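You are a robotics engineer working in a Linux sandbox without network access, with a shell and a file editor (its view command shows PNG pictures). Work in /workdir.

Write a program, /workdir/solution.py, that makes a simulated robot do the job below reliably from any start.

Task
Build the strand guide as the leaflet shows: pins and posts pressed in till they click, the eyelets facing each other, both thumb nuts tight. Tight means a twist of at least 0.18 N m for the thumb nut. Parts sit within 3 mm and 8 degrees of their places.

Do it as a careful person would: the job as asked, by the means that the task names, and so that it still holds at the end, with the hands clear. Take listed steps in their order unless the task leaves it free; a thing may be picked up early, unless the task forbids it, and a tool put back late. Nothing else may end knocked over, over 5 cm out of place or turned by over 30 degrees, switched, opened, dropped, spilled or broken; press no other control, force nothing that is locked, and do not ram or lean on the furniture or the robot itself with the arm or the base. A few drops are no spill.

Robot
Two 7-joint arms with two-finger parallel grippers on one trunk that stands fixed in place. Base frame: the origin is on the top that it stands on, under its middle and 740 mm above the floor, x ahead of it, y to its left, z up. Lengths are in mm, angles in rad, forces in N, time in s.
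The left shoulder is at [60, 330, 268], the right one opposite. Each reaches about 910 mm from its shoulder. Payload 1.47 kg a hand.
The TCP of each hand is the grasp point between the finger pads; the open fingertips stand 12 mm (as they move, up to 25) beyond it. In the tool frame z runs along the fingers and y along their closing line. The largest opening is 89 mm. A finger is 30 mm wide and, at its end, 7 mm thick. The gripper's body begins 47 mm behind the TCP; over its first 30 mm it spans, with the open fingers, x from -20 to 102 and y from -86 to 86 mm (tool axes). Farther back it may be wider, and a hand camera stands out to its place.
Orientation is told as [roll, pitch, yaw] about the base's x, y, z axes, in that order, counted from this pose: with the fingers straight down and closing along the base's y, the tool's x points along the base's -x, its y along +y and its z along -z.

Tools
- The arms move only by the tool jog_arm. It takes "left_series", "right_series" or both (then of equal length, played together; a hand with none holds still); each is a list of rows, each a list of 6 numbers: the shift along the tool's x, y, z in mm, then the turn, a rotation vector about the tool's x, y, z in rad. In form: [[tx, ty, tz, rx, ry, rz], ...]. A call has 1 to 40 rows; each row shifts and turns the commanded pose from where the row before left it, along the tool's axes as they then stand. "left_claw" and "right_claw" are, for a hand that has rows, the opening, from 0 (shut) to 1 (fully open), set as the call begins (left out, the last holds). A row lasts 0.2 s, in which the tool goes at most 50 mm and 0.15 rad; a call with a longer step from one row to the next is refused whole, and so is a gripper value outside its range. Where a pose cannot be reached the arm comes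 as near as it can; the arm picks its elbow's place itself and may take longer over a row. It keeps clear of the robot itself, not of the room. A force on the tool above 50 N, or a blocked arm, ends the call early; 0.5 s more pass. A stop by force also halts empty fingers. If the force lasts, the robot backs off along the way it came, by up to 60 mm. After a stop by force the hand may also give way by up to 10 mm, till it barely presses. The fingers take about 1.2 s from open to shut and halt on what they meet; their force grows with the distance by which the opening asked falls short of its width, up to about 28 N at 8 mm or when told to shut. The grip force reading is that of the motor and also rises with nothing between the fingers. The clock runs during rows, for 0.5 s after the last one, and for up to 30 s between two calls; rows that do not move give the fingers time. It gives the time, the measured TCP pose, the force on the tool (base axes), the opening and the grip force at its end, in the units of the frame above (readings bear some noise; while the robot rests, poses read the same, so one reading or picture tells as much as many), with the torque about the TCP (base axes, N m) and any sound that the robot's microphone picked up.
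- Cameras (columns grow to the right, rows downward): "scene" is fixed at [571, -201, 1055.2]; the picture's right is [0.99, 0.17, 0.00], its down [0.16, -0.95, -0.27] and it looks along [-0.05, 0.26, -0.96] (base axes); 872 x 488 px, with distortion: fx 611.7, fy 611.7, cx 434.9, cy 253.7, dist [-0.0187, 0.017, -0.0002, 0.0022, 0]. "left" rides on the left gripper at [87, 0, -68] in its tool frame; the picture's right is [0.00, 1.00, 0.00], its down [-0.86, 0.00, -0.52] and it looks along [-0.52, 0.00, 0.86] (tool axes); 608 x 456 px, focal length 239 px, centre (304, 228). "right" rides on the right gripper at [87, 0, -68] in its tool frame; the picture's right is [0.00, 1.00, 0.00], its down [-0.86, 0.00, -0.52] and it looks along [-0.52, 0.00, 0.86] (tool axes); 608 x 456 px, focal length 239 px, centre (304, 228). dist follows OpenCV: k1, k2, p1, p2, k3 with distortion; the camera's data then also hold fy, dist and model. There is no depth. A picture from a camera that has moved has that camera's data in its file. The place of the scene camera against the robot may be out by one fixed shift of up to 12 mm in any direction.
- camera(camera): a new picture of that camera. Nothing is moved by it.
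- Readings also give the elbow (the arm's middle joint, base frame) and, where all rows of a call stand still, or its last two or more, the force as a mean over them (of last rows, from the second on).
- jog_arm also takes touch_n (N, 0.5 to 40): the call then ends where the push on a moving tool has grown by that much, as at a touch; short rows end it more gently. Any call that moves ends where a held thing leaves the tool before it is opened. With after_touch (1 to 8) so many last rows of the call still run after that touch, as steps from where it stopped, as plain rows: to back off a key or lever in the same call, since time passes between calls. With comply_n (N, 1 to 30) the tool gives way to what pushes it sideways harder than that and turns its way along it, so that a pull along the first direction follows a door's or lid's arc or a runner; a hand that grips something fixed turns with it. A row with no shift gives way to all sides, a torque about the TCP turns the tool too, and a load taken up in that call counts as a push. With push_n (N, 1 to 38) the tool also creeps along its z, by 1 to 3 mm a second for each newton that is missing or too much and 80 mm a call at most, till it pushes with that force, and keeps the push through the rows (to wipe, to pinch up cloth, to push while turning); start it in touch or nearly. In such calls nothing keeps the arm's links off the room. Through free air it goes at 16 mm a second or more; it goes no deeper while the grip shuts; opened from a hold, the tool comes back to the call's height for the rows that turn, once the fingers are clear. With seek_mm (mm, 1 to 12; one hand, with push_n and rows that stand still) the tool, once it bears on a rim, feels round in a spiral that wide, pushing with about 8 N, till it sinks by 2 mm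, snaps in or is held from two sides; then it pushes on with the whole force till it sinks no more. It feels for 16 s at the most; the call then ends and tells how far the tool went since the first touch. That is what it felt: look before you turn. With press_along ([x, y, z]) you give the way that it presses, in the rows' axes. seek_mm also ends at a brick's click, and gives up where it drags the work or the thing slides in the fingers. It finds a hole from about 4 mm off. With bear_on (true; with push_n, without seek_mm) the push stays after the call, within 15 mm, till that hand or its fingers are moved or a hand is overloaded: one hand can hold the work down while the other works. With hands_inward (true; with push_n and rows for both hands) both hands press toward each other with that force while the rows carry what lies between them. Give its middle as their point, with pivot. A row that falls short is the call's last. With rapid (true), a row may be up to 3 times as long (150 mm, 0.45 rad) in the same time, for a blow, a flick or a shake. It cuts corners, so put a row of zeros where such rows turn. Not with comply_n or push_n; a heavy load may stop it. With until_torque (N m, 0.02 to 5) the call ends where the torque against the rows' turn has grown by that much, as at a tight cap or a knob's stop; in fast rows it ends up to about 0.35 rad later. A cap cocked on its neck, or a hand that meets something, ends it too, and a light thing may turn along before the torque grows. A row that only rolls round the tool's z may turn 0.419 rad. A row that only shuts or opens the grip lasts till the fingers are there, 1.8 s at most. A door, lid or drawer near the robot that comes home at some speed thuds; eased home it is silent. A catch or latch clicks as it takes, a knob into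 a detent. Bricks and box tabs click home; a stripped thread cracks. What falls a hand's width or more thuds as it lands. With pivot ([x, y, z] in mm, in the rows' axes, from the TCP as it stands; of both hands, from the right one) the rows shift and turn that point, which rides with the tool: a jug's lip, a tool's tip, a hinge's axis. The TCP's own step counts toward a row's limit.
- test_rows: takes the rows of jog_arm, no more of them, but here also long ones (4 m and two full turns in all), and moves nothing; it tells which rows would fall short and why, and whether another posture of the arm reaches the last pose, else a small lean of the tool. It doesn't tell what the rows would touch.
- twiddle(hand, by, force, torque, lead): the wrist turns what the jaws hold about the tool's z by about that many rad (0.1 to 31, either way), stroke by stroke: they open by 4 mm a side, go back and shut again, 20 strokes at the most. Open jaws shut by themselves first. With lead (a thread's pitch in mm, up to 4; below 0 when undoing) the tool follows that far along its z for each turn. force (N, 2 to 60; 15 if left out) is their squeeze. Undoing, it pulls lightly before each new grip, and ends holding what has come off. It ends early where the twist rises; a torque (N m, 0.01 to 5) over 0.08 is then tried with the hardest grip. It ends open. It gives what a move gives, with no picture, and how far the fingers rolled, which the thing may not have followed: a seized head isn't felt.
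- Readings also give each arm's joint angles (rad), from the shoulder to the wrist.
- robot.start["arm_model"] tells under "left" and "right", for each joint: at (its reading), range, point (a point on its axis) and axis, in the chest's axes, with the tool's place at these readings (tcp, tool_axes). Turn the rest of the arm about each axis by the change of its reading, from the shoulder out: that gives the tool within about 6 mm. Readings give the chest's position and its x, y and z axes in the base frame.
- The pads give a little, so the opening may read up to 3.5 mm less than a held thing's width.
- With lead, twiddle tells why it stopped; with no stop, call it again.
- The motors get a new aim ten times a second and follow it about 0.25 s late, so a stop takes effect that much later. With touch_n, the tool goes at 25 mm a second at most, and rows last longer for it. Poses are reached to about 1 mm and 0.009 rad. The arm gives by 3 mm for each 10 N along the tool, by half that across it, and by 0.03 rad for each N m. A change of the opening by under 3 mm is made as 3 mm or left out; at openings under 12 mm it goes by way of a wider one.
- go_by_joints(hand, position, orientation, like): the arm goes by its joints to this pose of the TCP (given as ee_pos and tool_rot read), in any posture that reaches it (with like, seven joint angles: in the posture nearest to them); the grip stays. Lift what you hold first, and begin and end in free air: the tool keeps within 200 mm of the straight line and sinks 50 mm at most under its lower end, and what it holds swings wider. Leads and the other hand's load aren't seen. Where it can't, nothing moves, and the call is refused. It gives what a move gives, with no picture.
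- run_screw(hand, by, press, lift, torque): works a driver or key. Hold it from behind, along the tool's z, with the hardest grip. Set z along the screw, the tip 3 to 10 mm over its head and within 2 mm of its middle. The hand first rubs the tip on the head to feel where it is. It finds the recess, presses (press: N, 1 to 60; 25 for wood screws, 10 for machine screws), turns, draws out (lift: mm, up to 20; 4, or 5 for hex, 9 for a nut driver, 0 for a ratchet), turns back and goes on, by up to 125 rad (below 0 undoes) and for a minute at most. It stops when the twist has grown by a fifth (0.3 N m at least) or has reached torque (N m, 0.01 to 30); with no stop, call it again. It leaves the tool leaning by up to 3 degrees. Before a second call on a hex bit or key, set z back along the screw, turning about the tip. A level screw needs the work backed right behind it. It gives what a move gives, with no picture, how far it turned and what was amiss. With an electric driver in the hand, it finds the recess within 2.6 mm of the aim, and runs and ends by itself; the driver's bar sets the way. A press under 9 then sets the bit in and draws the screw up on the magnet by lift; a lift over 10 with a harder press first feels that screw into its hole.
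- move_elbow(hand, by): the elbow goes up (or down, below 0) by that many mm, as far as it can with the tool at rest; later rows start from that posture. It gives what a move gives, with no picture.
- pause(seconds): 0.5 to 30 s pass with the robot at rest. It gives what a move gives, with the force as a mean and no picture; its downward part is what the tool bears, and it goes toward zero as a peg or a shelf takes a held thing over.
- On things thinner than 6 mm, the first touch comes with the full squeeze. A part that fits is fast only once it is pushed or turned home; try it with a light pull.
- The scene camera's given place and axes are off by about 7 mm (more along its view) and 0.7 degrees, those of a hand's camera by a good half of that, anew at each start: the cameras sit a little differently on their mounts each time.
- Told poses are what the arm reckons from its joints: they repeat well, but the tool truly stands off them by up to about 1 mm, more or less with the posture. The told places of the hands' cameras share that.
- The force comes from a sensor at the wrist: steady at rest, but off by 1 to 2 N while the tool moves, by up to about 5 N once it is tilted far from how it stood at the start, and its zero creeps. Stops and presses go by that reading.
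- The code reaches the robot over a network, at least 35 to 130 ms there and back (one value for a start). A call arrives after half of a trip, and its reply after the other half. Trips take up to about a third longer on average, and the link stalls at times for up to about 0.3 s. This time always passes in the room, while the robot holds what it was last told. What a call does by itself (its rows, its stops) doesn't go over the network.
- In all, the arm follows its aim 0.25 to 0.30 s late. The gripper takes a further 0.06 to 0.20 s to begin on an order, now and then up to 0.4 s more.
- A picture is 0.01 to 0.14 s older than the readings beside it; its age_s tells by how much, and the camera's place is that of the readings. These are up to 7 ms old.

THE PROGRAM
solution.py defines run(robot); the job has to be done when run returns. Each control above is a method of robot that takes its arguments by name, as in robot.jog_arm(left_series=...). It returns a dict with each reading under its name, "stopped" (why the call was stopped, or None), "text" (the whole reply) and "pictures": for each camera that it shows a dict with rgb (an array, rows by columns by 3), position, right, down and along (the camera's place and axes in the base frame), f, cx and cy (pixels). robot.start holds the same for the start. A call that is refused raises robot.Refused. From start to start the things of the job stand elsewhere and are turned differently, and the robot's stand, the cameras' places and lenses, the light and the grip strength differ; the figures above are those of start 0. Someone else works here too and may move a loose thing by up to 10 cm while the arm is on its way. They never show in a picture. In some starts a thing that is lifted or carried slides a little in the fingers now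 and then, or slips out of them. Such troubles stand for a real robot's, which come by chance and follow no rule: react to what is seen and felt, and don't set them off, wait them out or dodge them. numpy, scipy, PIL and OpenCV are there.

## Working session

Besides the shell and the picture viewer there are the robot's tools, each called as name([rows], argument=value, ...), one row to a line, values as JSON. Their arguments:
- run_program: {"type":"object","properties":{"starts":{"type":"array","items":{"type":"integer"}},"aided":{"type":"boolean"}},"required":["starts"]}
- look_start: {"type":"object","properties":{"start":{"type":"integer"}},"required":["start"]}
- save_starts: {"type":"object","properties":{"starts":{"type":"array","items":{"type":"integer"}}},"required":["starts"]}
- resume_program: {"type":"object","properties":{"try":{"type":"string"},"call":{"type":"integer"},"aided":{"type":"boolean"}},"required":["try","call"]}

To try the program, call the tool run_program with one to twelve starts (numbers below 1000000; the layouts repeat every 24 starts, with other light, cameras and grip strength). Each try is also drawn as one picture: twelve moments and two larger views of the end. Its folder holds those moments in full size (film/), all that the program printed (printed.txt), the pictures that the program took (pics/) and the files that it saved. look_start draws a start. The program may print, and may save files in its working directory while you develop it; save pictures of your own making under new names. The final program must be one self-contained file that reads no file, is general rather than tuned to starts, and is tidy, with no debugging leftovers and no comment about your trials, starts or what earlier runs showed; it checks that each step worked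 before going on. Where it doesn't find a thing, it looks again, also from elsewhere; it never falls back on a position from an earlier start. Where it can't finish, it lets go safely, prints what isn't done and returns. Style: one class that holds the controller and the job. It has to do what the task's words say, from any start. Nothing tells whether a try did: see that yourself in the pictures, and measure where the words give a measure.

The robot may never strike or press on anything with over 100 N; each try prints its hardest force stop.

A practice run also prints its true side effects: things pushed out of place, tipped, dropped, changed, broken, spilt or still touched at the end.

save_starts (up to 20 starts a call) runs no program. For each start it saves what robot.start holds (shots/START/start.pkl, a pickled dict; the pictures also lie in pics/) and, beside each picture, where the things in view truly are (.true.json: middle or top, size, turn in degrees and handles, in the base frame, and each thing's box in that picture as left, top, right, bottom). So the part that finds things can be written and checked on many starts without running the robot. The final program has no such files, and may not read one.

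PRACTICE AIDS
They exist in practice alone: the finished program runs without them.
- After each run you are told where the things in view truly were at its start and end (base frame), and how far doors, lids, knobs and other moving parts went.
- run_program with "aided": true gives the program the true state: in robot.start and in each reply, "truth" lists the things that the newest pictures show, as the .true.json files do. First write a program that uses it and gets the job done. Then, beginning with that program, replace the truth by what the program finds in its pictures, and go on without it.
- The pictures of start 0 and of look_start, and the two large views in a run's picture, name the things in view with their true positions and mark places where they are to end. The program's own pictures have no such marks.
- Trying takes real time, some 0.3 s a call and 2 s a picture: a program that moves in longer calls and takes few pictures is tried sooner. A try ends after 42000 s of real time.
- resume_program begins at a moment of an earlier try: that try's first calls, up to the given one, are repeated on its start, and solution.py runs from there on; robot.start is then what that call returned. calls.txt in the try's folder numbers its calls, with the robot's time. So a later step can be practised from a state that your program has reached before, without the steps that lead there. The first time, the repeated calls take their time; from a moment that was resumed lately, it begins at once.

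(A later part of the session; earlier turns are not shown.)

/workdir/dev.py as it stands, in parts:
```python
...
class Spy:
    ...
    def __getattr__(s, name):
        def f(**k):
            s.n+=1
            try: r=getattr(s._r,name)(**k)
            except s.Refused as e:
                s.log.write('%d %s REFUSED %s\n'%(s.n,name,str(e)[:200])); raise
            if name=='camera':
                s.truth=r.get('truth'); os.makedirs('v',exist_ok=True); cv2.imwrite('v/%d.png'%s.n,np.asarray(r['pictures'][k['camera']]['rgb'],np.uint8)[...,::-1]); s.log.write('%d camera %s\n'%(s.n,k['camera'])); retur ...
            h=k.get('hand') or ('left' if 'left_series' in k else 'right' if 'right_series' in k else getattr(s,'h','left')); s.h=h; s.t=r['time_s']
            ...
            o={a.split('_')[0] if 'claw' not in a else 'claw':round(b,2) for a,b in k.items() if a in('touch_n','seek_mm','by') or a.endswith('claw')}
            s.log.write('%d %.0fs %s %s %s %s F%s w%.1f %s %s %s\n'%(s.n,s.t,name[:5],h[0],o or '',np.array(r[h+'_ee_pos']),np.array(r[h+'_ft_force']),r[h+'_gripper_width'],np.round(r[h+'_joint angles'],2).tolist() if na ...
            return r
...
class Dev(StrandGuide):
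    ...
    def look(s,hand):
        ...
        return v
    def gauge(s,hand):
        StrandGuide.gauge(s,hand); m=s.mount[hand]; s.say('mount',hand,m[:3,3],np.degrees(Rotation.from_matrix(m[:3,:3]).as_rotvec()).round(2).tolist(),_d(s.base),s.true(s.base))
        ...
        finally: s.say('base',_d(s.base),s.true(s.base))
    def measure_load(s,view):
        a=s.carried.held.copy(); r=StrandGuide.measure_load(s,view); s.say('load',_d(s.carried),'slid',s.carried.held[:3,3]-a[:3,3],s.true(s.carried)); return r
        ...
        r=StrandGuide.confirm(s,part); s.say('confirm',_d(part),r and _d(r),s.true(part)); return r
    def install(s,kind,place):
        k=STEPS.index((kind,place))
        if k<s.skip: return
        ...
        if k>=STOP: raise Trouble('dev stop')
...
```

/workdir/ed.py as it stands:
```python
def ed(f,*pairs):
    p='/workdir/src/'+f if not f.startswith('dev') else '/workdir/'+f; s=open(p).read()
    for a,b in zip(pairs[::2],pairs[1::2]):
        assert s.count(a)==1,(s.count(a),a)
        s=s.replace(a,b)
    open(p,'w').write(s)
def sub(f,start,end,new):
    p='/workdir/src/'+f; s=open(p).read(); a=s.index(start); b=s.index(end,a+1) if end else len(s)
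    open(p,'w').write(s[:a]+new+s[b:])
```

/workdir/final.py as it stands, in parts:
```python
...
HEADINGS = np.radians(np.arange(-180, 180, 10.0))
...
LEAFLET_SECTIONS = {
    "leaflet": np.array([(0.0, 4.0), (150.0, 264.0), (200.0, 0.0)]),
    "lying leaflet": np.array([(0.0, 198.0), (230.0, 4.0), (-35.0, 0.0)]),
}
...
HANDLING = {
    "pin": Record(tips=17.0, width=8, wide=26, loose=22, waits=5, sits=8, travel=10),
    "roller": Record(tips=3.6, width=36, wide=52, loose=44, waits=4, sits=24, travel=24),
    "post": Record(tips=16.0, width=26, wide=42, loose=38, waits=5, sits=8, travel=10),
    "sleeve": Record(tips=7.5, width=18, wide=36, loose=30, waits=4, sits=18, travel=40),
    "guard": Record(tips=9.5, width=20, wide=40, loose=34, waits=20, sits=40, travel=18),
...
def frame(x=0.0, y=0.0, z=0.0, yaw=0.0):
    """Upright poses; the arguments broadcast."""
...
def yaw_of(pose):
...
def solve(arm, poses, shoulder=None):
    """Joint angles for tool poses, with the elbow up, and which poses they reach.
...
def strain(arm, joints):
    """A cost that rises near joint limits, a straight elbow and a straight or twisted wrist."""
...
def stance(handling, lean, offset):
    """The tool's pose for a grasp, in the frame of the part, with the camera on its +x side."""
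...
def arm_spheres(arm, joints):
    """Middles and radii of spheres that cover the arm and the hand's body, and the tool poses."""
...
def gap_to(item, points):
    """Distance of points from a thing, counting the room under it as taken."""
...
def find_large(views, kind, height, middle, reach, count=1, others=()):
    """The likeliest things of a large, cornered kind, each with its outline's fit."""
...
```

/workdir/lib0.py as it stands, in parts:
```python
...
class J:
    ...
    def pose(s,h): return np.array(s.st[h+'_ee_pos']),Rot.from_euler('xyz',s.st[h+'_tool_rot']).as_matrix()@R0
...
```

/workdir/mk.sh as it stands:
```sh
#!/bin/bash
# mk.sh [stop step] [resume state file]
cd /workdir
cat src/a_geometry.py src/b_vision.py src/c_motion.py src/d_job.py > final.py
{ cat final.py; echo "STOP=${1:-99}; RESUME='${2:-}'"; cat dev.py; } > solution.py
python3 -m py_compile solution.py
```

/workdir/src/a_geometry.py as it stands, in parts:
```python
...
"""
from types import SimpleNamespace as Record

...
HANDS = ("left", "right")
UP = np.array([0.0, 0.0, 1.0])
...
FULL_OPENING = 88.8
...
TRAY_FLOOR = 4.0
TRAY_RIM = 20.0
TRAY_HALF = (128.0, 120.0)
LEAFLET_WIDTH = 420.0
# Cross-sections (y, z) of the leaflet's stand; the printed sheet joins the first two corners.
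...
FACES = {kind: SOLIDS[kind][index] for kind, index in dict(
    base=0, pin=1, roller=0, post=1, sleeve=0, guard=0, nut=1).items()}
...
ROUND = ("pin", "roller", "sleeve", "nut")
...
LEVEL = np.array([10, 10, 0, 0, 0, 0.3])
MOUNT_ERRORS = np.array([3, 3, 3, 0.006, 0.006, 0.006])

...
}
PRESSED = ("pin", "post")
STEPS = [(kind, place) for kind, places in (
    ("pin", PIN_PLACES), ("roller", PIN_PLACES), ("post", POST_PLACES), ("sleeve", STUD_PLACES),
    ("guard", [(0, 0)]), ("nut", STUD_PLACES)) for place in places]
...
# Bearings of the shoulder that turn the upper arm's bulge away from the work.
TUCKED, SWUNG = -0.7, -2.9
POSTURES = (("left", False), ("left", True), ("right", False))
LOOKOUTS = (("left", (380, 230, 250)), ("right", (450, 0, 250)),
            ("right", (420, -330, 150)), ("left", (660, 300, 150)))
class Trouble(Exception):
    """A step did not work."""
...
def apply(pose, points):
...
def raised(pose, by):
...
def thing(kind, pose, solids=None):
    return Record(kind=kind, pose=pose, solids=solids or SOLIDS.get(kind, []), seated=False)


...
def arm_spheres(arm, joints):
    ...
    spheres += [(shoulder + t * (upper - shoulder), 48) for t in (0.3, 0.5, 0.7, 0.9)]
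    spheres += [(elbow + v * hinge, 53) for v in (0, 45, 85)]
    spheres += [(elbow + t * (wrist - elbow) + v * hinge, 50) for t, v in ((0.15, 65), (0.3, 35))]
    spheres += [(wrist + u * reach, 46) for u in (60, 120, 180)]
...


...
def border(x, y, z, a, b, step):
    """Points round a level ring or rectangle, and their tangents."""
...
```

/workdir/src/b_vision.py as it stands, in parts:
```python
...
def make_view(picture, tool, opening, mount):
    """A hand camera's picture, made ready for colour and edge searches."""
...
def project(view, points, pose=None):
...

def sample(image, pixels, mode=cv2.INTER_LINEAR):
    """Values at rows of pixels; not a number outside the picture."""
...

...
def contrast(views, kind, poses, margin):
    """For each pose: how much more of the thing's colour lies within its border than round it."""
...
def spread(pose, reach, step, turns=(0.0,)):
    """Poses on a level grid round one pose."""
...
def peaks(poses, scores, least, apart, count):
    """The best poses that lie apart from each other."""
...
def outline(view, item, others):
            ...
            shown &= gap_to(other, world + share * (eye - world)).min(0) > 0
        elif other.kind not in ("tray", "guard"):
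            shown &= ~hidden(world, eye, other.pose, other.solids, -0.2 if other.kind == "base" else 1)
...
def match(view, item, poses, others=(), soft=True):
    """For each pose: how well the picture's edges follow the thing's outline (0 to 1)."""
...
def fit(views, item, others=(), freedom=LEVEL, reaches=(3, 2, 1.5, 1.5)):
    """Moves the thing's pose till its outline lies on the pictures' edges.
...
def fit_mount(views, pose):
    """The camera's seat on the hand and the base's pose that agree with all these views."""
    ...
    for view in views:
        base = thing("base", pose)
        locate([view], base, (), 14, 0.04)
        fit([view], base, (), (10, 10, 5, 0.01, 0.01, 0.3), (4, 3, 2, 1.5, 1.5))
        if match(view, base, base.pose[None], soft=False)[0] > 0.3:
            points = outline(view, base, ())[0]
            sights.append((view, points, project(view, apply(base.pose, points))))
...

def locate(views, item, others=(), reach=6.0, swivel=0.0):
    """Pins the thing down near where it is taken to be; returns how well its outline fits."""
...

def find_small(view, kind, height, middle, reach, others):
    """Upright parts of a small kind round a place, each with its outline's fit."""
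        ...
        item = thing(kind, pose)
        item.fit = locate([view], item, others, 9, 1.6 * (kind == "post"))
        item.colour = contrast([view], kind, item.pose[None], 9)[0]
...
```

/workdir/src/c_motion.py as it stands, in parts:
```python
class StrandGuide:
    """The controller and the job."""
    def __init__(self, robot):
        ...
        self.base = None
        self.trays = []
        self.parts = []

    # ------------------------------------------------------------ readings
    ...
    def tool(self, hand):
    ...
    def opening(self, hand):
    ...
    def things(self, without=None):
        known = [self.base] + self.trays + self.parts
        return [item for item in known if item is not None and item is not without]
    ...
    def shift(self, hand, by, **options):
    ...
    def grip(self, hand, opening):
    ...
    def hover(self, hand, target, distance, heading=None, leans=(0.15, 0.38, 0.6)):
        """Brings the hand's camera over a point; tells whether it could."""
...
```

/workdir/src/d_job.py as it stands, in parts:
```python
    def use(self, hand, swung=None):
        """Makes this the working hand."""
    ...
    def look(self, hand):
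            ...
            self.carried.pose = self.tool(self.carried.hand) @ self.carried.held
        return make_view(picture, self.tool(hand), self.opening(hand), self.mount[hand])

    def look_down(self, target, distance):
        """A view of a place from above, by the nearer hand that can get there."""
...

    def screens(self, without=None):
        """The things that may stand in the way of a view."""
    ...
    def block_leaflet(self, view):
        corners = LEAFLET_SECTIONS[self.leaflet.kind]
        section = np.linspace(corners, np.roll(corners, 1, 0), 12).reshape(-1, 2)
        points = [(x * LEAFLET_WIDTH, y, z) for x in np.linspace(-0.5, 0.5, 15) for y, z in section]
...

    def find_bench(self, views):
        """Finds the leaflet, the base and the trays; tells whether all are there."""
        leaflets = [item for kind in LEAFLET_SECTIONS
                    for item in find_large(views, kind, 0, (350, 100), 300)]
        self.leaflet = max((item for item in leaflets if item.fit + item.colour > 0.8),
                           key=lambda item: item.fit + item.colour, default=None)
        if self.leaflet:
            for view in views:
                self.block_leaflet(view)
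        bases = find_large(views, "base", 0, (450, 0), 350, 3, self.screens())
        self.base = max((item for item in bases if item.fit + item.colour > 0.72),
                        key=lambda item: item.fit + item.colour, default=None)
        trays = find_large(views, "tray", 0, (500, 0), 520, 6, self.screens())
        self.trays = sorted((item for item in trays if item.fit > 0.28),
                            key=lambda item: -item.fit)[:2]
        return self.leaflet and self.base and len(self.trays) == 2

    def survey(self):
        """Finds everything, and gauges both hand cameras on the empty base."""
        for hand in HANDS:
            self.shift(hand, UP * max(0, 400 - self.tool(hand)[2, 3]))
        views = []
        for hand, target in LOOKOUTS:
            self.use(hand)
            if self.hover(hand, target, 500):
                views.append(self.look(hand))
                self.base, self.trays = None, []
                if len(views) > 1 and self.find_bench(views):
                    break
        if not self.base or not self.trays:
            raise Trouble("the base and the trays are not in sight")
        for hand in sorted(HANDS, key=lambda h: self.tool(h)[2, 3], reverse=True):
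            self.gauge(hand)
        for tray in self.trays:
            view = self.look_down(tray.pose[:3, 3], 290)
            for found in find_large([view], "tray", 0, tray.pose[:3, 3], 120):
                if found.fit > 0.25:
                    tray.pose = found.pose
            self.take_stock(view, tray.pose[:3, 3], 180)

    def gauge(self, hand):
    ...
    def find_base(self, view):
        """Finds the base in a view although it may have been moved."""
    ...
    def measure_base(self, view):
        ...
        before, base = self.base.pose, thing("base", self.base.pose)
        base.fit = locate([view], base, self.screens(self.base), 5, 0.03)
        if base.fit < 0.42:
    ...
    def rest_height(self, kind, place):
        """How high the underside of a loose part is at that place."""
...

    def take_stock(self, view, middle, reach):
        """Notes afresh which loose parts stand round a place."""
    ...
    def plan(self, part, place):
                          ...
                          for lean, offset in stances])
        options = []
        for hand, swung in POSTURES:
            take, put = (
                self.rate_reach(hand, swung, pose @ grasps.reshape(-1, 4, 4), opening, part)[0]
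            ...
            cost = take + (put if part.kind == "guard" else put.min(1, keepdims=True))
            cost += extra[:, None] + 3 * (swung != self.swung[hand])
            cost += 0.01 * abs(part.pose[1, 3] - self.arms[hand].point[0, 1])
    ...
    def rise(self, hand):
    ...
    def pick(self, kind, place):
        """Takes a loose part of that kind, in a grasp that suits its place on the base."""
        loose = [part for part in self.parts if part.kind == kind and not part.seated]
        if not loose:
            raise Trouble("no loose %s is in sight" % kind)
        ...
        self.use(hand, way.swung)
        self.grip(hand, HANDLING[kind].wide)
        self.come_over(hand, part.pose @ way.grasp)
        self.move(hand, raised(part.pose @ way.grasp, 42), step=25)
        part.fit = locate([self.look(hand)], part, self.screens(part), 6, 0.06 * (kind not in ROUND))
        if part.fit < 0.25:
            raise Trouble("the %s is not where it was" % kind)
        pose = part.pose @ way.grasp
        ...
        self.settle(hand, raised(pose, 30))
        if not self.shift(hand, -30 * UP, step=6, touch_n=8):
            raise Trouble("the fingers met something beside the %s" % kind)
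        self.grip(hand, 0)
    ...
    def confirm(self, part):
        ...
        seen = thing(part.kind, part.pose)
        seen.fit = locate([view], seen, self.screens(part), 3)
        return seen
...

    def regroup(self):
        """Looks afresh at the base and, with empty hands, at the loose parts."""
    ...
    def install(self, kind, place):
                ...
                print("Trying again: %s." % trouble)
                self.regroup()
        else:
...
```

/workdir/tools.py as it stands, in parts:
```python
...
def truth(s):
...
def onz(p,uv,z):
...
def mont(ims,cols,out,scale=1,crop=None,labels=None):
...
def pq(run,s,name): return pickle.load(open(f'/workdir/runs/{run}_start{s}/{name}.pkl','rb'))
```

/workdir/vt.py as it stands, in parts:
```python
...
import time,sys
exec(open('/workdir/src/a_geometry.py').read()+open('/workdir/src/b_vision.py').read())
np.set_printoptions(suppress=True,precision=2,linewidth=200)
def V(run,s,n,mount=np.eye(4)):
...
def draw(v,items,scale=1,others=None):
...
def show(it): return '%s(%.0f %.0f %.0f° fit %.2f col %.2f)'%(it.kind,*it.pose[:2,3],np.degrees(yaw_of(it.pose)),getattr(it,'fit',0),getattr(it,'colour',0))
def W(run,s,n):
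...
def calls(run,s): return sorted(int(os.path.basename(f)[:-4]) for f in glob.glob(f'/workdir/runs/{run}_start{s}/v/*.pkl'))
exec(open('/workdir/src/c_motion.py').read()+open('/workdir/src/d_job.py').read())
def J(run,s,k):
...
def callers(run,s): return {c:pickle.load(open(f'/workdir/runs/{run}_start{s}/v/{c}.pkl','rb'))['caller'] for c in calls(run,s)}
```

```bash
cd /workdir && python3 - <<'EOF'
from vt import *
j=J('023',1,16); arm=j.arms['left']; print(arm.range.tolist())
nut=[p for p in j.parts if p.kind=='nut' and not p.seated][0]
for lean in (.26,.52,.7,.9):
  out=[]
  for sh in (None,-.3,.2,-2.9,-3.0,-3.1):
    P=nut.pose@frame(yaw=HEADINGS)@stance(HANDLING['nut'],lean,0)
    q,ok=solve(arm,P,sh); m,r,_=arm_spheres(arm,q); g=(gap_to(j.leaflet,m)-r); gm=np.where(ok&(strain(arm,q)<8),g.min(1),-99); b=gm.argmax()
    out.append('%s: %.0f(s%d h%.0f J2 %.2f)'%(sh,gm[b],g[b].argmin(),np.degrees(yaw_of(P[b])),q[b,1]))
  print(lean,*out)
for s in (1,4,5):
    C=callers('023',s); vs=[W('023',s,c) for c,k in C.items() if k=='survey']
    print(s,len(vs),[show(i) for k in LEAFLET_SECTIONS for i in find_large(vs,k,0,(350,100),300)])
vs=[W('023',5,c) for c,k in callers('023',5).items() if k=='survey']
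L=[i for k in LEAFLET_SECTIONS for i in find_large(vs,k,0,(350,100),300)]
mont([draw(v,[l],2)[100:900,100:1200] for l in L for v in vs[:2]],2,'tmp/m.png',.6)
EOF
```

```text
[[-3.05433, 3.05433], [-2.02458, 2.05949], [-3.05433, 3.05433], [-0.05236, 3.15905], [-3.05433, 3.05433], [-1.65806, 3.10669], [-3.05433, 3.05433]]
0.26 None: -23(s1 h0 J2 1.22) -0.3: -34(s1 h0 J2 1.36) 0.2: -47(s8 h0 J2 1.30) -2.9: -54(s8 h10 J2 -1.37) -3.0: -31(s8 h-10 J2 -1.26) -3.1: -4(s8 h0 J2 -1.23)
0.52 None: -6(s0 h20 J2 1.03) -0.3: -7(s1 h10 J2 1.06) 0.2: -17(s0 h-40 J2 1.12) -2.9: 20(s9 h-10 J2 -1.06) -3.0: 37(s9 h-10 J2 -1.03) -3.1: 35(s2 h0 J2 -1.01)
0.7 None: -5(s0 h30 J2 1.02) -0.3: -5(s1 h20 J2 1.03) 0.2: -17(s0 h-50 J2 1.13) -2.9: 23(s9 h-20 J2 -1.03) -3.0: 38(s9 h-20 J2 -1.01) -3.1: 35(s2 h10 J2 -1.00)
0.9 None: -4(s0 h30 J2 1.02) -0.3: -6(s1 h30 J2 1.05) 0.2: -17(s0 h-50 J2 1.13) -2.9: 21(s9 h-30 J2 -1.04) -3.0: 37(s9 h-30 J2 -1.02) -3.1: 34(s2 h-30 J2 -1.01)
1 2 ['leaflet(363 244 41° fit 0.65 col 0.59)', 'lying leaflet(340 270 41° fit 0.21 col 0.21)']
4 2 ['leaflet(264 161 46° fit 0.67 col 0.72)', 'lying leaflet(230 181 46° fit 0.13 col 0.22)']
5 3 ['leaflet(379 243 43° fit 0.59 col 0.46)', 'lying leaflet(330 249 43° fit 0.25 col 0.24)']
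```

View /workdir/tmp/m.png

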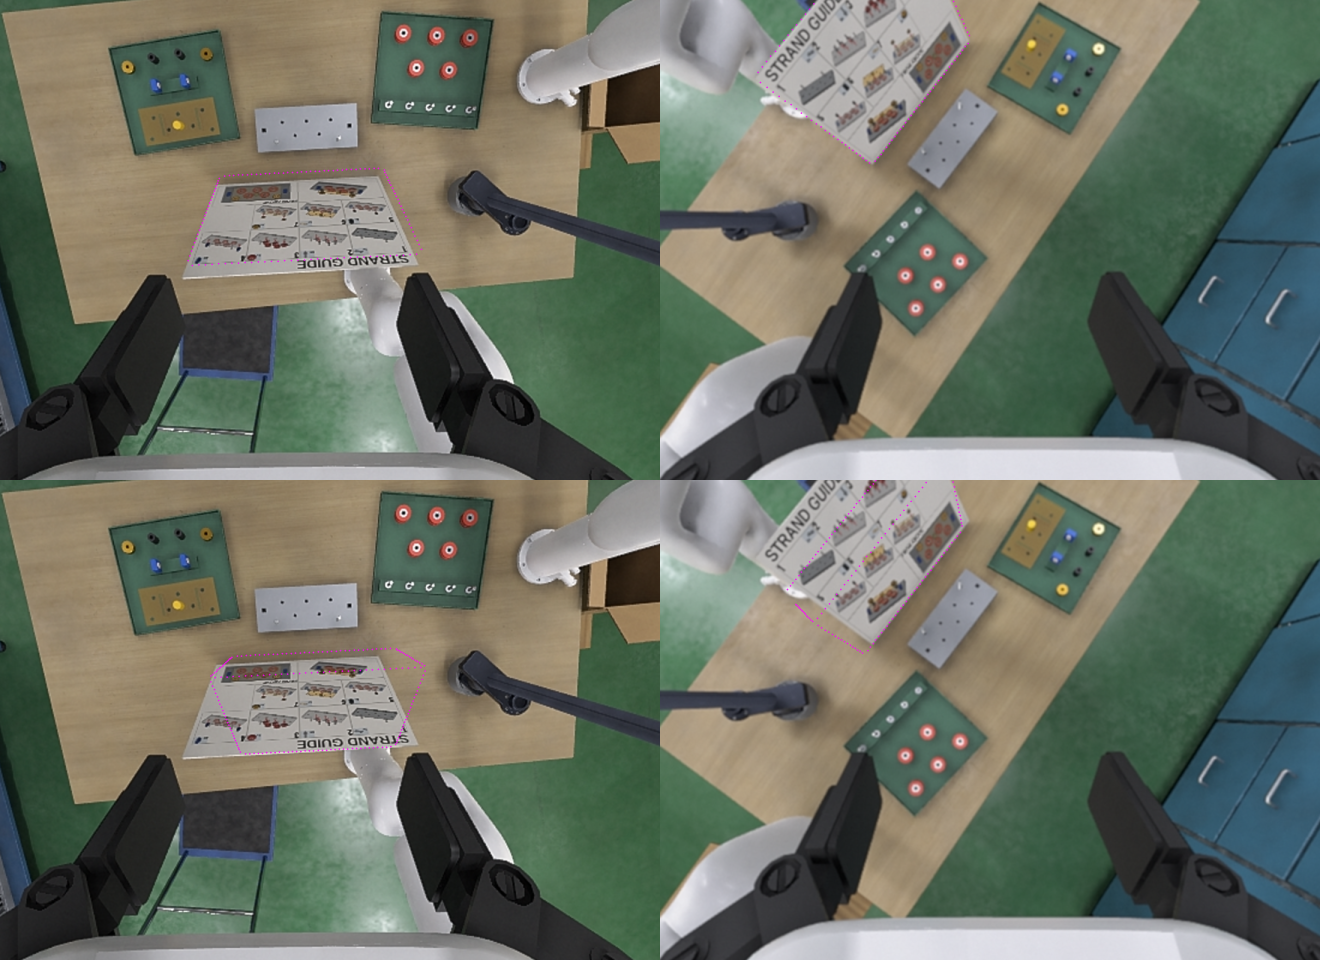

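```bash
cd /workdir && python3 - <<'EOF'
from ed import *
ed('a_geometry.py','TUCKED, SWUNG = -0.7, -2.9','TUCKED, SWUNG = -0.7, -3.02',
'MOUNT_ERRORS = np.array([3, 3, 3,','MOUNT_ERRORS = np.array([3, 3, 5,',
'[(elbow + v * hinge, 53) for v in (0, 45, 85)]','[(elbow + v * hinge, 58) for v in (0, 45, 85)]',
'+ v * hinge, 50) for t, v','+ v * hinge, 58) for t, v',
'''TRAY_RIM = 20.0
''','''TRAY_RIM = 20.0
RACK_TOP = 15.0
''','''seated=False)''','''seated=False,
                  failed=[])''')
ed('b_vision.py','''        base = thing("base", pose)
        locate([view], base, (), 14, 0.04)
        fit([view], base, (), (10, 10, 5, 0.01, 0.01, 0.3), (4, 3, 2, 1.5, 1.5))
        if match(view, base, base.pose[None], soft=False)[0] > 0.3:
''','''        guesses = [thing("base", raised(pose, by)) for by in range(-16, 17, 4)]
        base = max(guesses, key=lambda guess: locate(view, guess, (), 16, 0.03))
        fit([view], base, (), (10, 10, 5, 0.01, 0.01, 0.3), (4, 3, 2, 1.5, 1.5))
        if match(view, base, base.pose[None], soft=False)[0] > 0.42:
''','locate([view], item, others, 9,','locate(view, item, others, 9,',
'elif other.kind not in ("tray", "guard"):','elif other.kind not in ("tray", "guard", "rack"):')
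sub('b_vision.py','def locate(','def find_small(','''def locate(view, item, others=(), reach=6.0, swivel=0.0):
    """Pins the thing down near where it is taken to be; returns how well its outline fits."""
    size = max(np.hypot(*solid[4:]) for solid in item.solids)
    pace = max(0.8, 1.3 * norm(view.pose[:3, 3] - item.pose[:3, 3]) / view.f)
    count = int(swivel * size / pace / 1.5)
    poses = spread(item.pose, reach, pace, np.linspace(-swivel, swivel, 2 * count + 1)
                   if count else (0.0,))
    scores = match(view, item, poses, others)
    if scores.any():
        item.pose = poses[scores.argmax()]
        fit([view], item, others, LEVEL * (1, 1, 0, 0, 0, item.kind not in ROUND))
    return match(view, item, item.pose[None], others, soft=False)[0]


def find_large(views, kind, height, middle, reach, count=1, others=()):
    """The likeliest things of a large, cornered kind, with how well outline and colour fit."""
    span, step, margin = (np.pi, 12, 14) if kind in FACES else (2 * np.pi, 20, 25)
    poses = spread(frame(*middle[:2], height), reach, step, np.arange(0, span, np.pi / 15))
    found = []
    for rough in peaks(poses, contrast(views, kind, poses, margin), 0.2, 120, count):
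        options = []
        for view in views:
            pose = rough
            for reach, step, turn, margin in ((24, 6, 0.05, 12), (6, 2, 0.015, 6)):
                near = spread(pose, reach, step, turn * np.arange(-3, 4))
                ratings = contrast([view], kind, near, margin)
                pose = near[ratings.argmax()]
            turned = [pose @ frame(y=2 * FACES[kind][1], yaw=np.pi / (1 + (kind == "tray")))
                      ] if kind in FACES else []
            for item in (thing(kind, p) for p in [pose] + turned):
                fit([view], item, others, LEVEL + (0, 0, 1, 0.003, 0.003, 0), (5, 3, 2, 1.5))
                item.fit, item.colour = match(view, item, item.pose[None], others)[0], ratings.max()
                item.pose = frame(*item.pose[:2, 3], height, yaw_of(item.pose))
                options.append(item)
        found.append(max(options, key=merit))
    return found


def merit(item):
    return item.fit + item.colour / 2


''')
ed('c_motion.py','known = [self.base] + self.trays + self.parts','known = [self.base] + self.trays + self.racks + self.parts','''        self.trays = []
''','''        self.trays = []
        self.racks = []
''')
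sub('d_job.py','    def look_down(','    def screens(','''    def look_down(self, target, distance, heading=None):
        """A view of a place from above, by the working hand or the nearer one that gets there."""
        hands = sorted(HANDS, key=lambda hand: abs(target[1] - self.arms[hand].point[0, 1]))
        for hand in [self.carried.hand] if self.carried else hands:
            self.use(hand)
            if self.hover(hand, target, distance, heading):
                if not self.carried and self.opening(hand) < 80:
                    self.grip(hand, FULL_OPENING)
                return self.look(hand)
        raise Trouble("no hand can look at %s" % np.round(target))

''')
sub('d_job.py','    def find_bench(','    def gauge(','''    def find_bench(self, views):
        """Finds the leaflet, the base and the trays; tells whether all are there."""
        def best(items, least):
            return sorted((item for item in items if merit(item) > least), key=merit, reverse=True)

        if not self.leaflet:
            found = [item for kind in LEAFLET_SECTIONS
                     for item in find_large(views, kind, 0, (350, 100), 300)]
            self.leaflet = next(iter(best(found, 0.62)), None)
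        for view in views:
            self.block_leaflet(view)
        self.base, self.trays = None, []
        screens = self.screens()
        found = find_large(views, "base", 0, (450, 0), 350, 3, screens)
        self.base = next(iter(best(found, 0.6)), None)
        found = find_large(views, "tray", 0, (500, 0), 520, 6, screens)
        self.trays = best([item for item in found if item.fit > 0.28], 0.5)[:2]
        return self.leaflet and self.base and len(self.trays) == 2

    def survey(self):
        """Finds everything, and gauges both hand cameras on the empty base."""
        for hand in HANDS:
            self.shift(hand, UP * max(0, 400 - self.tool(hand)[2, 3]))
        views = []
        for hand, target in LOOKOUTS:
            self.use(hand)
            if self.hover(hand, target, 500):
                views.append(self.look(hand))
                if len(views) > 1 and self.find_bench(views):
                    break
        if not self.base or not self.trays:
            raise Trouble("the base and the trays are not in sight")
        for hand in reversed(HANDS):
            self.gauge(hand)
            for view in views:
                view.pose = view.told @ self.mount[view.hand]
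            if self.leaflet:
                fit([view for view in views if view.hand == hand], self.leaflet, (), LEVEL,
                    (7, 5, 3, 2, 1.5))
        for tray in sorted(self.trays, key=lambda item: -item.pose[1, 3]):
            view = self.look_down(tray.pose[:3, 3], 290)
            for found in find_large([view], "tray", 0, tray.pose[:3, 3], 120):
                if found.fit > 0.25:
                    tray.pose = found.pose
            self.take_stock(view, tray.pose[:3, 3], 180)
        for kind in HANDLING:
            self.search(kind)
        for kind in PRESSED:
            row = sorted(tuple(part.pose[:2, 3]) for part in self.loose(kind))
            if len(row) > 1:
                along = np.subtract(row[-1], row[0])
                pose = frame(*np.mean(row, 0), 0, np.arctan2(along[1], along[0]))
                self.racks.append(thing("rack", pose, [(0, 0, 0, RACK_TOP, norm(along) / 2 + 22, 15)]))

''')
sub('d_job.py','    def take_stock(','    def measure_load(','''    def loose(self, kind):
        return [part for part in self.parts if part.kind == kind and not part.seated]

    def missing(self, kind):
        return sum(k == kind for k, _ in STEPS) - sum(part.kind == kind for part in self.parts)

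    def take_stock(self, view, middle, reach):
        """Notes afresh which loose parts stand round a place."""
        self.parts = [part for part in self.parts if part.seated or not in_sight(view, part)
                      or norm(part.pose[:2, 3] - middle[:2]) > reach]
        for kind, (least_fit, least_colour) in LEAST.items():
            if not self.missing(kind):
                continue
            height, screens = HANDLING[kind].waits, self.screens()
            found = (find_large([view], kind, height, middle, reach, 1, screens) if kind == "guard"
                     else find_small(view, kind, height, middle, reach, screens))
            for part in sorted(found, key=merit, reverse=True):
                place = part.pose[:3, 3]
                if (part.fit > least_fit and part.colour > least_colour and self.missing(kind)
                        and all(gap_to(other, place[None])[0] > 2 for other in self.parts)):
                    eye, level = view.pose[:3, 3], self.rest_height(kind, place)
                    part.pose[:3, 3] += (place - eye) * (level - height) / (height - eye[2])
                    self.parts.append(part)

    def search(self, kind, near=None):
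        """Looks over the bench from several sides till all parts of a kind are known."""
        places = [item.pose[:3, 3] for item in self.trays + [self.base]]
        if near is not None:
            places = [near * (1, 1, 0)] + sorted(places, key=lambda place: norm(place - near))
        for heading in (None, 0.0, np.pi / 2, -np.pi / 2):
            for place in places:
                if not self.missing(kind):
                    return
                self.take_stock(self.look_down(place, 300, heading), place, 230)

''')
ed('d_job.py','''        corners = LEAFLET_SECTIONS[self.leaflet.kind]
        section''','''        if not self.leaflet:
            return
        corners = LEAFLET_SECTIONS[self.leaflet.kind]
        section''','''        if self.leaflet:
            self.block_leaflet(view)
        found = find''','''        self.block_leaflet(view)
        found = find''','''        return make_view(picture, self.tool(hand), self.opening(hand), self.mount[hand])
''','''        view = make_view(picture, self.tool(hand), self.opening(hand), self.mount[hand])
        view.hand = hand
        return view
''','locate([view], base,','locate(view, base,','locate([view], seen,','locate(view, seen,',
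'''        loose = [part for part in self.parts if part.kind == kind and not part.seated]
''','''        loose = self.loose(kind)
''','''        part.fit = locate([self.look(hand)], part, self.screens(part), 6, 0.06 * (kind not in ROUND))
        if part.fit < 0.25:
''','''        part.fit = locate(self.look(hand), part, self.screens(part), 6, 0.06 * (kind not in ROUND))
        if part.fit < 0.28:
            self.parts.remove(part)
''','''        if not self.shift(hand, -30 * UP, step=6, touch_n=8):
''','''        part.failed.append(yaw_of(pose))
        if not self.shift(hand, -30 * UP, step=6, touch_n=8):
''','''            self.grip(hand, HANDLING[kind].wide)
            raise Trouble("the fingers missed''','''            self.grip(hand, HANDLING[kind].wide)
            self.parts.remove(part)
            raise Trouble("the fingers missed''','''        options = []
        for hand, swung in POSTURES:
            take, put''','''        headings = yaw_of(part.pose @ grasps)
        extra = extra[:, None] + sum(8 * np.cos(headings - yaw) ** 8 for yaw in part.failed)
        options = []
        for hand, swung in POSTURES:
            take, put''','cost += extra[:, None] + 3','cost += extra + 3')
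sub('d_job.py','    def regroup(','    def install(','''    def regroup(self, kind):
        """Looks afresh for what has been lost."""
        near = min((self.tool(hand)[:3, 3] for hand in HANDS), key=lambda place: place[2])
        for hand in HANDS:
            self.rise(hand)
        if self.carried:
            self.find_base(self.look_down(self.base.pose[:3, 3], 300))
        else:
            self.search(kind, near)

''')
ed('d_job.py','self.regroup()','self.regroup(kind)')
ed('a_geometry.py','''PRESSED = (''','''# The least fit of outline and of colour by which a part is known, in the order of the search.
LEAST = dict(roller=(0.45, 0.5), post=(0.33, 0.5), guard=(0.3, 0.5), sleeve=(0.33, 0.2),
             pin=(0.3, 0.75), nut=(0.48, 0.6))
PRESSED = (''')
ed('b_vision.py','''def sample(''','''def in_sight(view, item):
    """Whether the whole top of a part lies in the free part of the picture."""
    x, y, _, top, a, b = FACES[item.kind]
    pixels = project(view, apply(item.pose, border(x, y, top, a + 6, b and b + 6, 10)[0]))
    return (sample(view.blocked.astype(np.float32), pixels[None]) == 0).all()


def sample(''')
ed('dev.py',"if name=='go_by_joints' or 'leant' in r['text'] else ''","if name=='go_by_joints' or 'leant' in r['text'] or k.get('touch_n')==8 else ''")
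EOF
./mk.sh; cat > tmp/t4.py <<'EOF'
from vt import *
def bench(vs):
    j=StrandGuide.__new__(StrandGuide); j.leaflet=j.base=None; j.trays=[];j.racks=[];j.parts=[]; ok=j.find_bench(vs); return j,ok
sets=[(s,[V('020',s,'L0'),V('020',s,'R1')]) for s in [0,2,3,6,8,15,19,33,62,35,44]]+[(s,[W('023',s,c) for c,k in callers('023',s).items() if k=='survey'][:2]) for s in (1,4,5)]
for s,vs in sets:
    t=time.time(); j,ok=bench(vs); b=[t for t in truth(s) if 'base' in t['name']][0]
    f=lambda i:'%s %.0f,%.0f,%.0f° %.2f/%.2f'%(i.kind[:2],*i.pose[:2,3],np.degrees(yaw_of(i.pose)),i.fit,i.colour) if i else None
    print(s,*[f(i) for i in [j.leaflet,j.base]+j.trays],'| true',*b['centre'][:2],b['yaw'],sep='  ')
G=[W('023',4,c) for c,k in callers('023',4).items() if k=='gauge']; t=time.time()
m,p=fit_mount(G[:4],G[3].d.base.pose); print(m[:3,3],p[:3,3],time.time()-t)
EOF
python3 - < tmp/t4.py
```

```text
0  le 291,152,52° 0.71/0.88  ba 444,112,37° 0.37/0.96  tr 725,276,48° 0.52/0.95  tr 286,-143,131° 0.42/0.60  | true  444.0  113.0  36.0
2  le 316,185,54° 0.71/0.89  ba 456,130,57° 0.37/0.99  tr 715,269,40° 0.54/0.90  tr 276,-151,129° 0.42/1.00  | true  455.0  130.0  57.0
3  le 359,242,46° 0.73/0.90  ba 453,138,29° 0.40/0.93  tr 306,-161,42° 0.50/1.00  tr 744,269,-126° 0.47/0.73  | true  451.0  139.0  30.0
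6  le 273,156,45° 0.77/0.90  ba 345,123,51° 0.35/0.97  tr 219,-161,46° 0.46/1.00  tr 676,244,-126° 0.42/0.73  | true  343.0  117.0  51.0
8  le 308,-64,85° 0.70/0.89  ba 435,-110,72° 0.41/0.91  tr 511,204,104° 0.48/0.92  | true  433.0  -115.0  72.0
15  le 295,-17,82° 0.73/0.76  ba 428,93,96° 0.37/0.96  tr 539,391,98° 0.51/0.99  tr 537,-210,175° 0.47/0.99  | true  429.0  94.0  97.0
19  le 308,3,99° 0.68/0.87  ba 439,102,87° 0.42/0.87  tr 505,395,96° 0.52/0.95  tr 512,-203,80° 0.49/1.00  | true  433.0  105.0  87.0
33  ly 416,258,19° 0.48/0.54  ba 415,124,48° 0.36/0.89  tr 722,287,48° 0.46/0.96  tr 280,-146,138° 0.44/1.00  | true  416.0  125.0  48.0
62  ly 408,266,49° 0.56/0.58  ba 427,131,45° 0.39/0.80  tr 312,-161,123° 0.45/1.00  tr 728,279,130° 0.43/0.72  | true  422.0  122.0  45.0
35  le 417,300,44° 0.76/0.79  ba 445,133,52° 0.37/0.87  tr 281,-147,43° 0.49/0.89  tr 734,270,43° 0.47/0.67  | true  443.0  132.0  52.0
44  le 367,255,49° 0.64/0.93  ba 441,120,54° 0.33/0.99  tr 277,-147,127° 0.42/0.97  tr 737,265,37° 0.45/0.75  | true  444.0  119.0  54.0
1  le 363,243,41° 0.72/0.84  ba 426,148,42° 0.36/0.95  tr 293,-144,129° 0.42/1.00  tr 738,301,143° 0.41/0.74  | true  427.0  151.0  43.0
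4  le 266,165,46° 0.72/0.87  ba 348,122,54° 0.36/0.99  tr 223,-157,130° 0.48/1.00  tr 666,255,37° 0.49/0.94  | true  348.0  120.0  53.0
5  le 373,267,43° 0.71/0.85  ba 437,152,43° 0.41/0.94  tr 292,-134,36° 0.49/0.99  tr 732,289,49° 0.47/0.91  | true  432.0  139.0  43.0
[  0.56   5.84 -10.8 ] [347.66 119.69   0.  ] 5.501012802124023
```

```bash
cd /workdir && python3 - <<'EOF'
from ed import *
sub('b_vision.py','        options = []\n        for view in views:\n            pose = rough','        found.append(max(options','''        guesses, options = [rough], []
        if kind in FACES:
            turn = np.pi / 2 if kind == "tray" else np.pi
            guesses.append(rough @ frame(y=2 * FACES[kind][1], yaw=turn))
        for view, pose in product(views, guesses):
            for reach, step, turn, margin in ((24, 6, 0.05, 12), (6, 2, 0.015, 5)):
                near = spread(pose, reach, step, turn * np.arange(-3, 4))
                ratings = contrast([view], kind, near, margin)
                pose = near[ratings.argmax()]
            item = thing(kind, pose)
            fit([view], item, others, LEVEL + (0, 0, 1, 0.003, 0.003, 0), (5, 3, 2, 1.5))
            item.fit, item.colour = match(view, item, item.pose[None], others)[0], ratings.max()
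            item.pose = frame(*item.pose[:2, 3], height, yaw_of(item.pose))
            options.append(item)
''')
ed('b_vision.py','return item.fit + item.colour / 2','return item.fit + item.colour / 4')
ed('d_job.py','best(found, 0.62)','best(found, 0.5)','best(found, 0.6)','best(found, 0.42)','if item.fit > 0.28], 0.5)','if item.fit > 0.28], 0.42)')
ed('a_geometry.py','from types import','from itertools import product\nfrom types import')
EOF
./mk.sh; python3 - < tmp/t4.py | cut -c1-150; python3 - <<'EOF'
from vt import *
for s in [0,2,3,4,6,8,15,19,33,62]:
    o=[]
    for n in ['L2','R2']:
        v=V('020',s,n); mid=onz(pq('020',s,n)[0],[304,190],10)[0]; o.append(show(find_large([v],'tray',0,mid,80)[0]))
    print(s,*o)
EOF
```

```text
0  le 291,152,52° 0.71/0.84  ba 444,112,37° 0.37/0.88  tr 725,276,48° 0.52/0.85  tr 283,-163,-139° 0.39/0.99  | true  444.0  113.0  36.0
2  le 316,185,54° 0.71/0.85  ba 456,130,57° 0.37/0.93  tr 715,269,40° 0.54/0.77  tr 273,-161,38° 0.41/1.00  | true  455.0  130.0  57.0
3  le 359,242,46° 0.73/0.88  ba 453,138,29° 0.40/0.83  tr 306,-161,42° 0.50/1.00  tr 738,268,-126° 0.48/0.91  | true  451.0  139.0  30.0
6  le 273,156,45° 0.77/0.89  ba 345,123,51° 0.35/0.92  tr 219,-161,46° 0.46/0.99  tr 671,251,-126° 0.49/0.57  | true  343.0  117.0  51.0
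8  le 308,-64,85° 0.70/0.83  ba 435,-110,72° 0.41/0.80  tr 511,204,104° 0.48/0.85  | true  433.0  -115.0  72.0
15  le 295,-17,82° 0.73/0.67  ba 428,93,96° 0.37/0.88  tr 539,391,98° 0.51/0.99  tr 532,-216,85° 0.50/0.81  | true  429.0  94.0  97.0
19  le 308,3,99° 0.68/0.83  ba 439,102,87° 0.42/0.74  tr 505,395,96° 0.52/0.90  tr 512,-203,80° 0.49/1.00  | true  433.0  105.0  87.0
33  ly 426,257,16° 0.52/0.40  ba 415,124,48° 0.36/0.84  tr 722,287,47° 0.45/0.89  tr 265,-136,48° 0.42/0.95  | true  416.0  125.0  48.0
62  ly 409,266,50° 0.56/0.50  ba 427,131,45° 0.39/0.69  tr 303,-163,34° 0.44/0.99  tr 739,281,40° 0.43/0.62  | true  422.0  122.0  45.0
35  le 417,300,44° 0.76/0.68  ba 445,133,52° 0.37/0.80  tr 281,-147,43° 0.49/0.69  tr 724,272,43° 0.48/0.52  | true  443.0  132.0  52.0
44  le 367,255,49° 0.64/0.88  ba 441,120,54° 0.33/0.96  tr 274,-157,37° 0.40/0.90  tr 737,265,37° 0.45/0.69  | true  444.0  119.0  54.0
1  le 363,243,41° 0.72/0.80  ba 426,148,42° 0.36/0.87  tr 721,272,-127° 0.50/0.78  tr 291,-155,39° 0.41/1.00  | true  427.0  151.0  43.0
4  le 266,165,46° 0.72/0.83  ba 348,122,54° 0.36/0.98  tr 221,-167,40° 0.47/1.00  tr 666,254,37° 0.49/0.90  | true  348.0  120.0  53.0
5  le 373,267,43° 0.71/0.80  ba 437,152,43° 0.41/0.85  tr 292,-134,36° 0.49/0.92  tr 735,264,49° 0.52/0.81  | true  432.0  139.0  43.0
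[  0.56   5.84 -10.8 ] [347.66 119.69   0.  ] 5.68189263343811
0 tray(808 217 48° fit 0.35 col 0.65) tray(275 -162 41° fit 0.59 col 1.00)
2 tray(725 271 -139° fit 0.62 col 0.94) tray(260 -159 39° fit 0.59 col 1.00)
3 tray(743 278 -125° fit 0.63 col 0.79) tray(304 -169 43° fit 0.55 col 1.00)
4 tray(676 258 37° fit 0.59 col 0.92) tray(204 -169 40° fit 0.54 col 1.00)
6 tray(665 254 -126° fit 0.51 col 0.70) tray(206 -167 46° fit 0.57 col 1.00)
8 tray(516 208 103° fit 0.56 col 1.00) tray(508 -428 89° fit 0.59 col 1.00)
15 tray(543 403 98° fit 0.65 col 1.00) tray(534 -233 85° fit 0.50 col 0.70)
19 tray(513 405 97° fit 0.50 col 0.61) tray(520 -210 80° fit 0.57 col 1.00)
33 tray(726 293 47° fit 0.56 col 0.94) tray(270 -155 48° fit 0.62 col 1.00)
62 tray(737 280 40° fit 0.49 col 0.71) tray(292 -169 33° fit 0.60 col 1.00)
```

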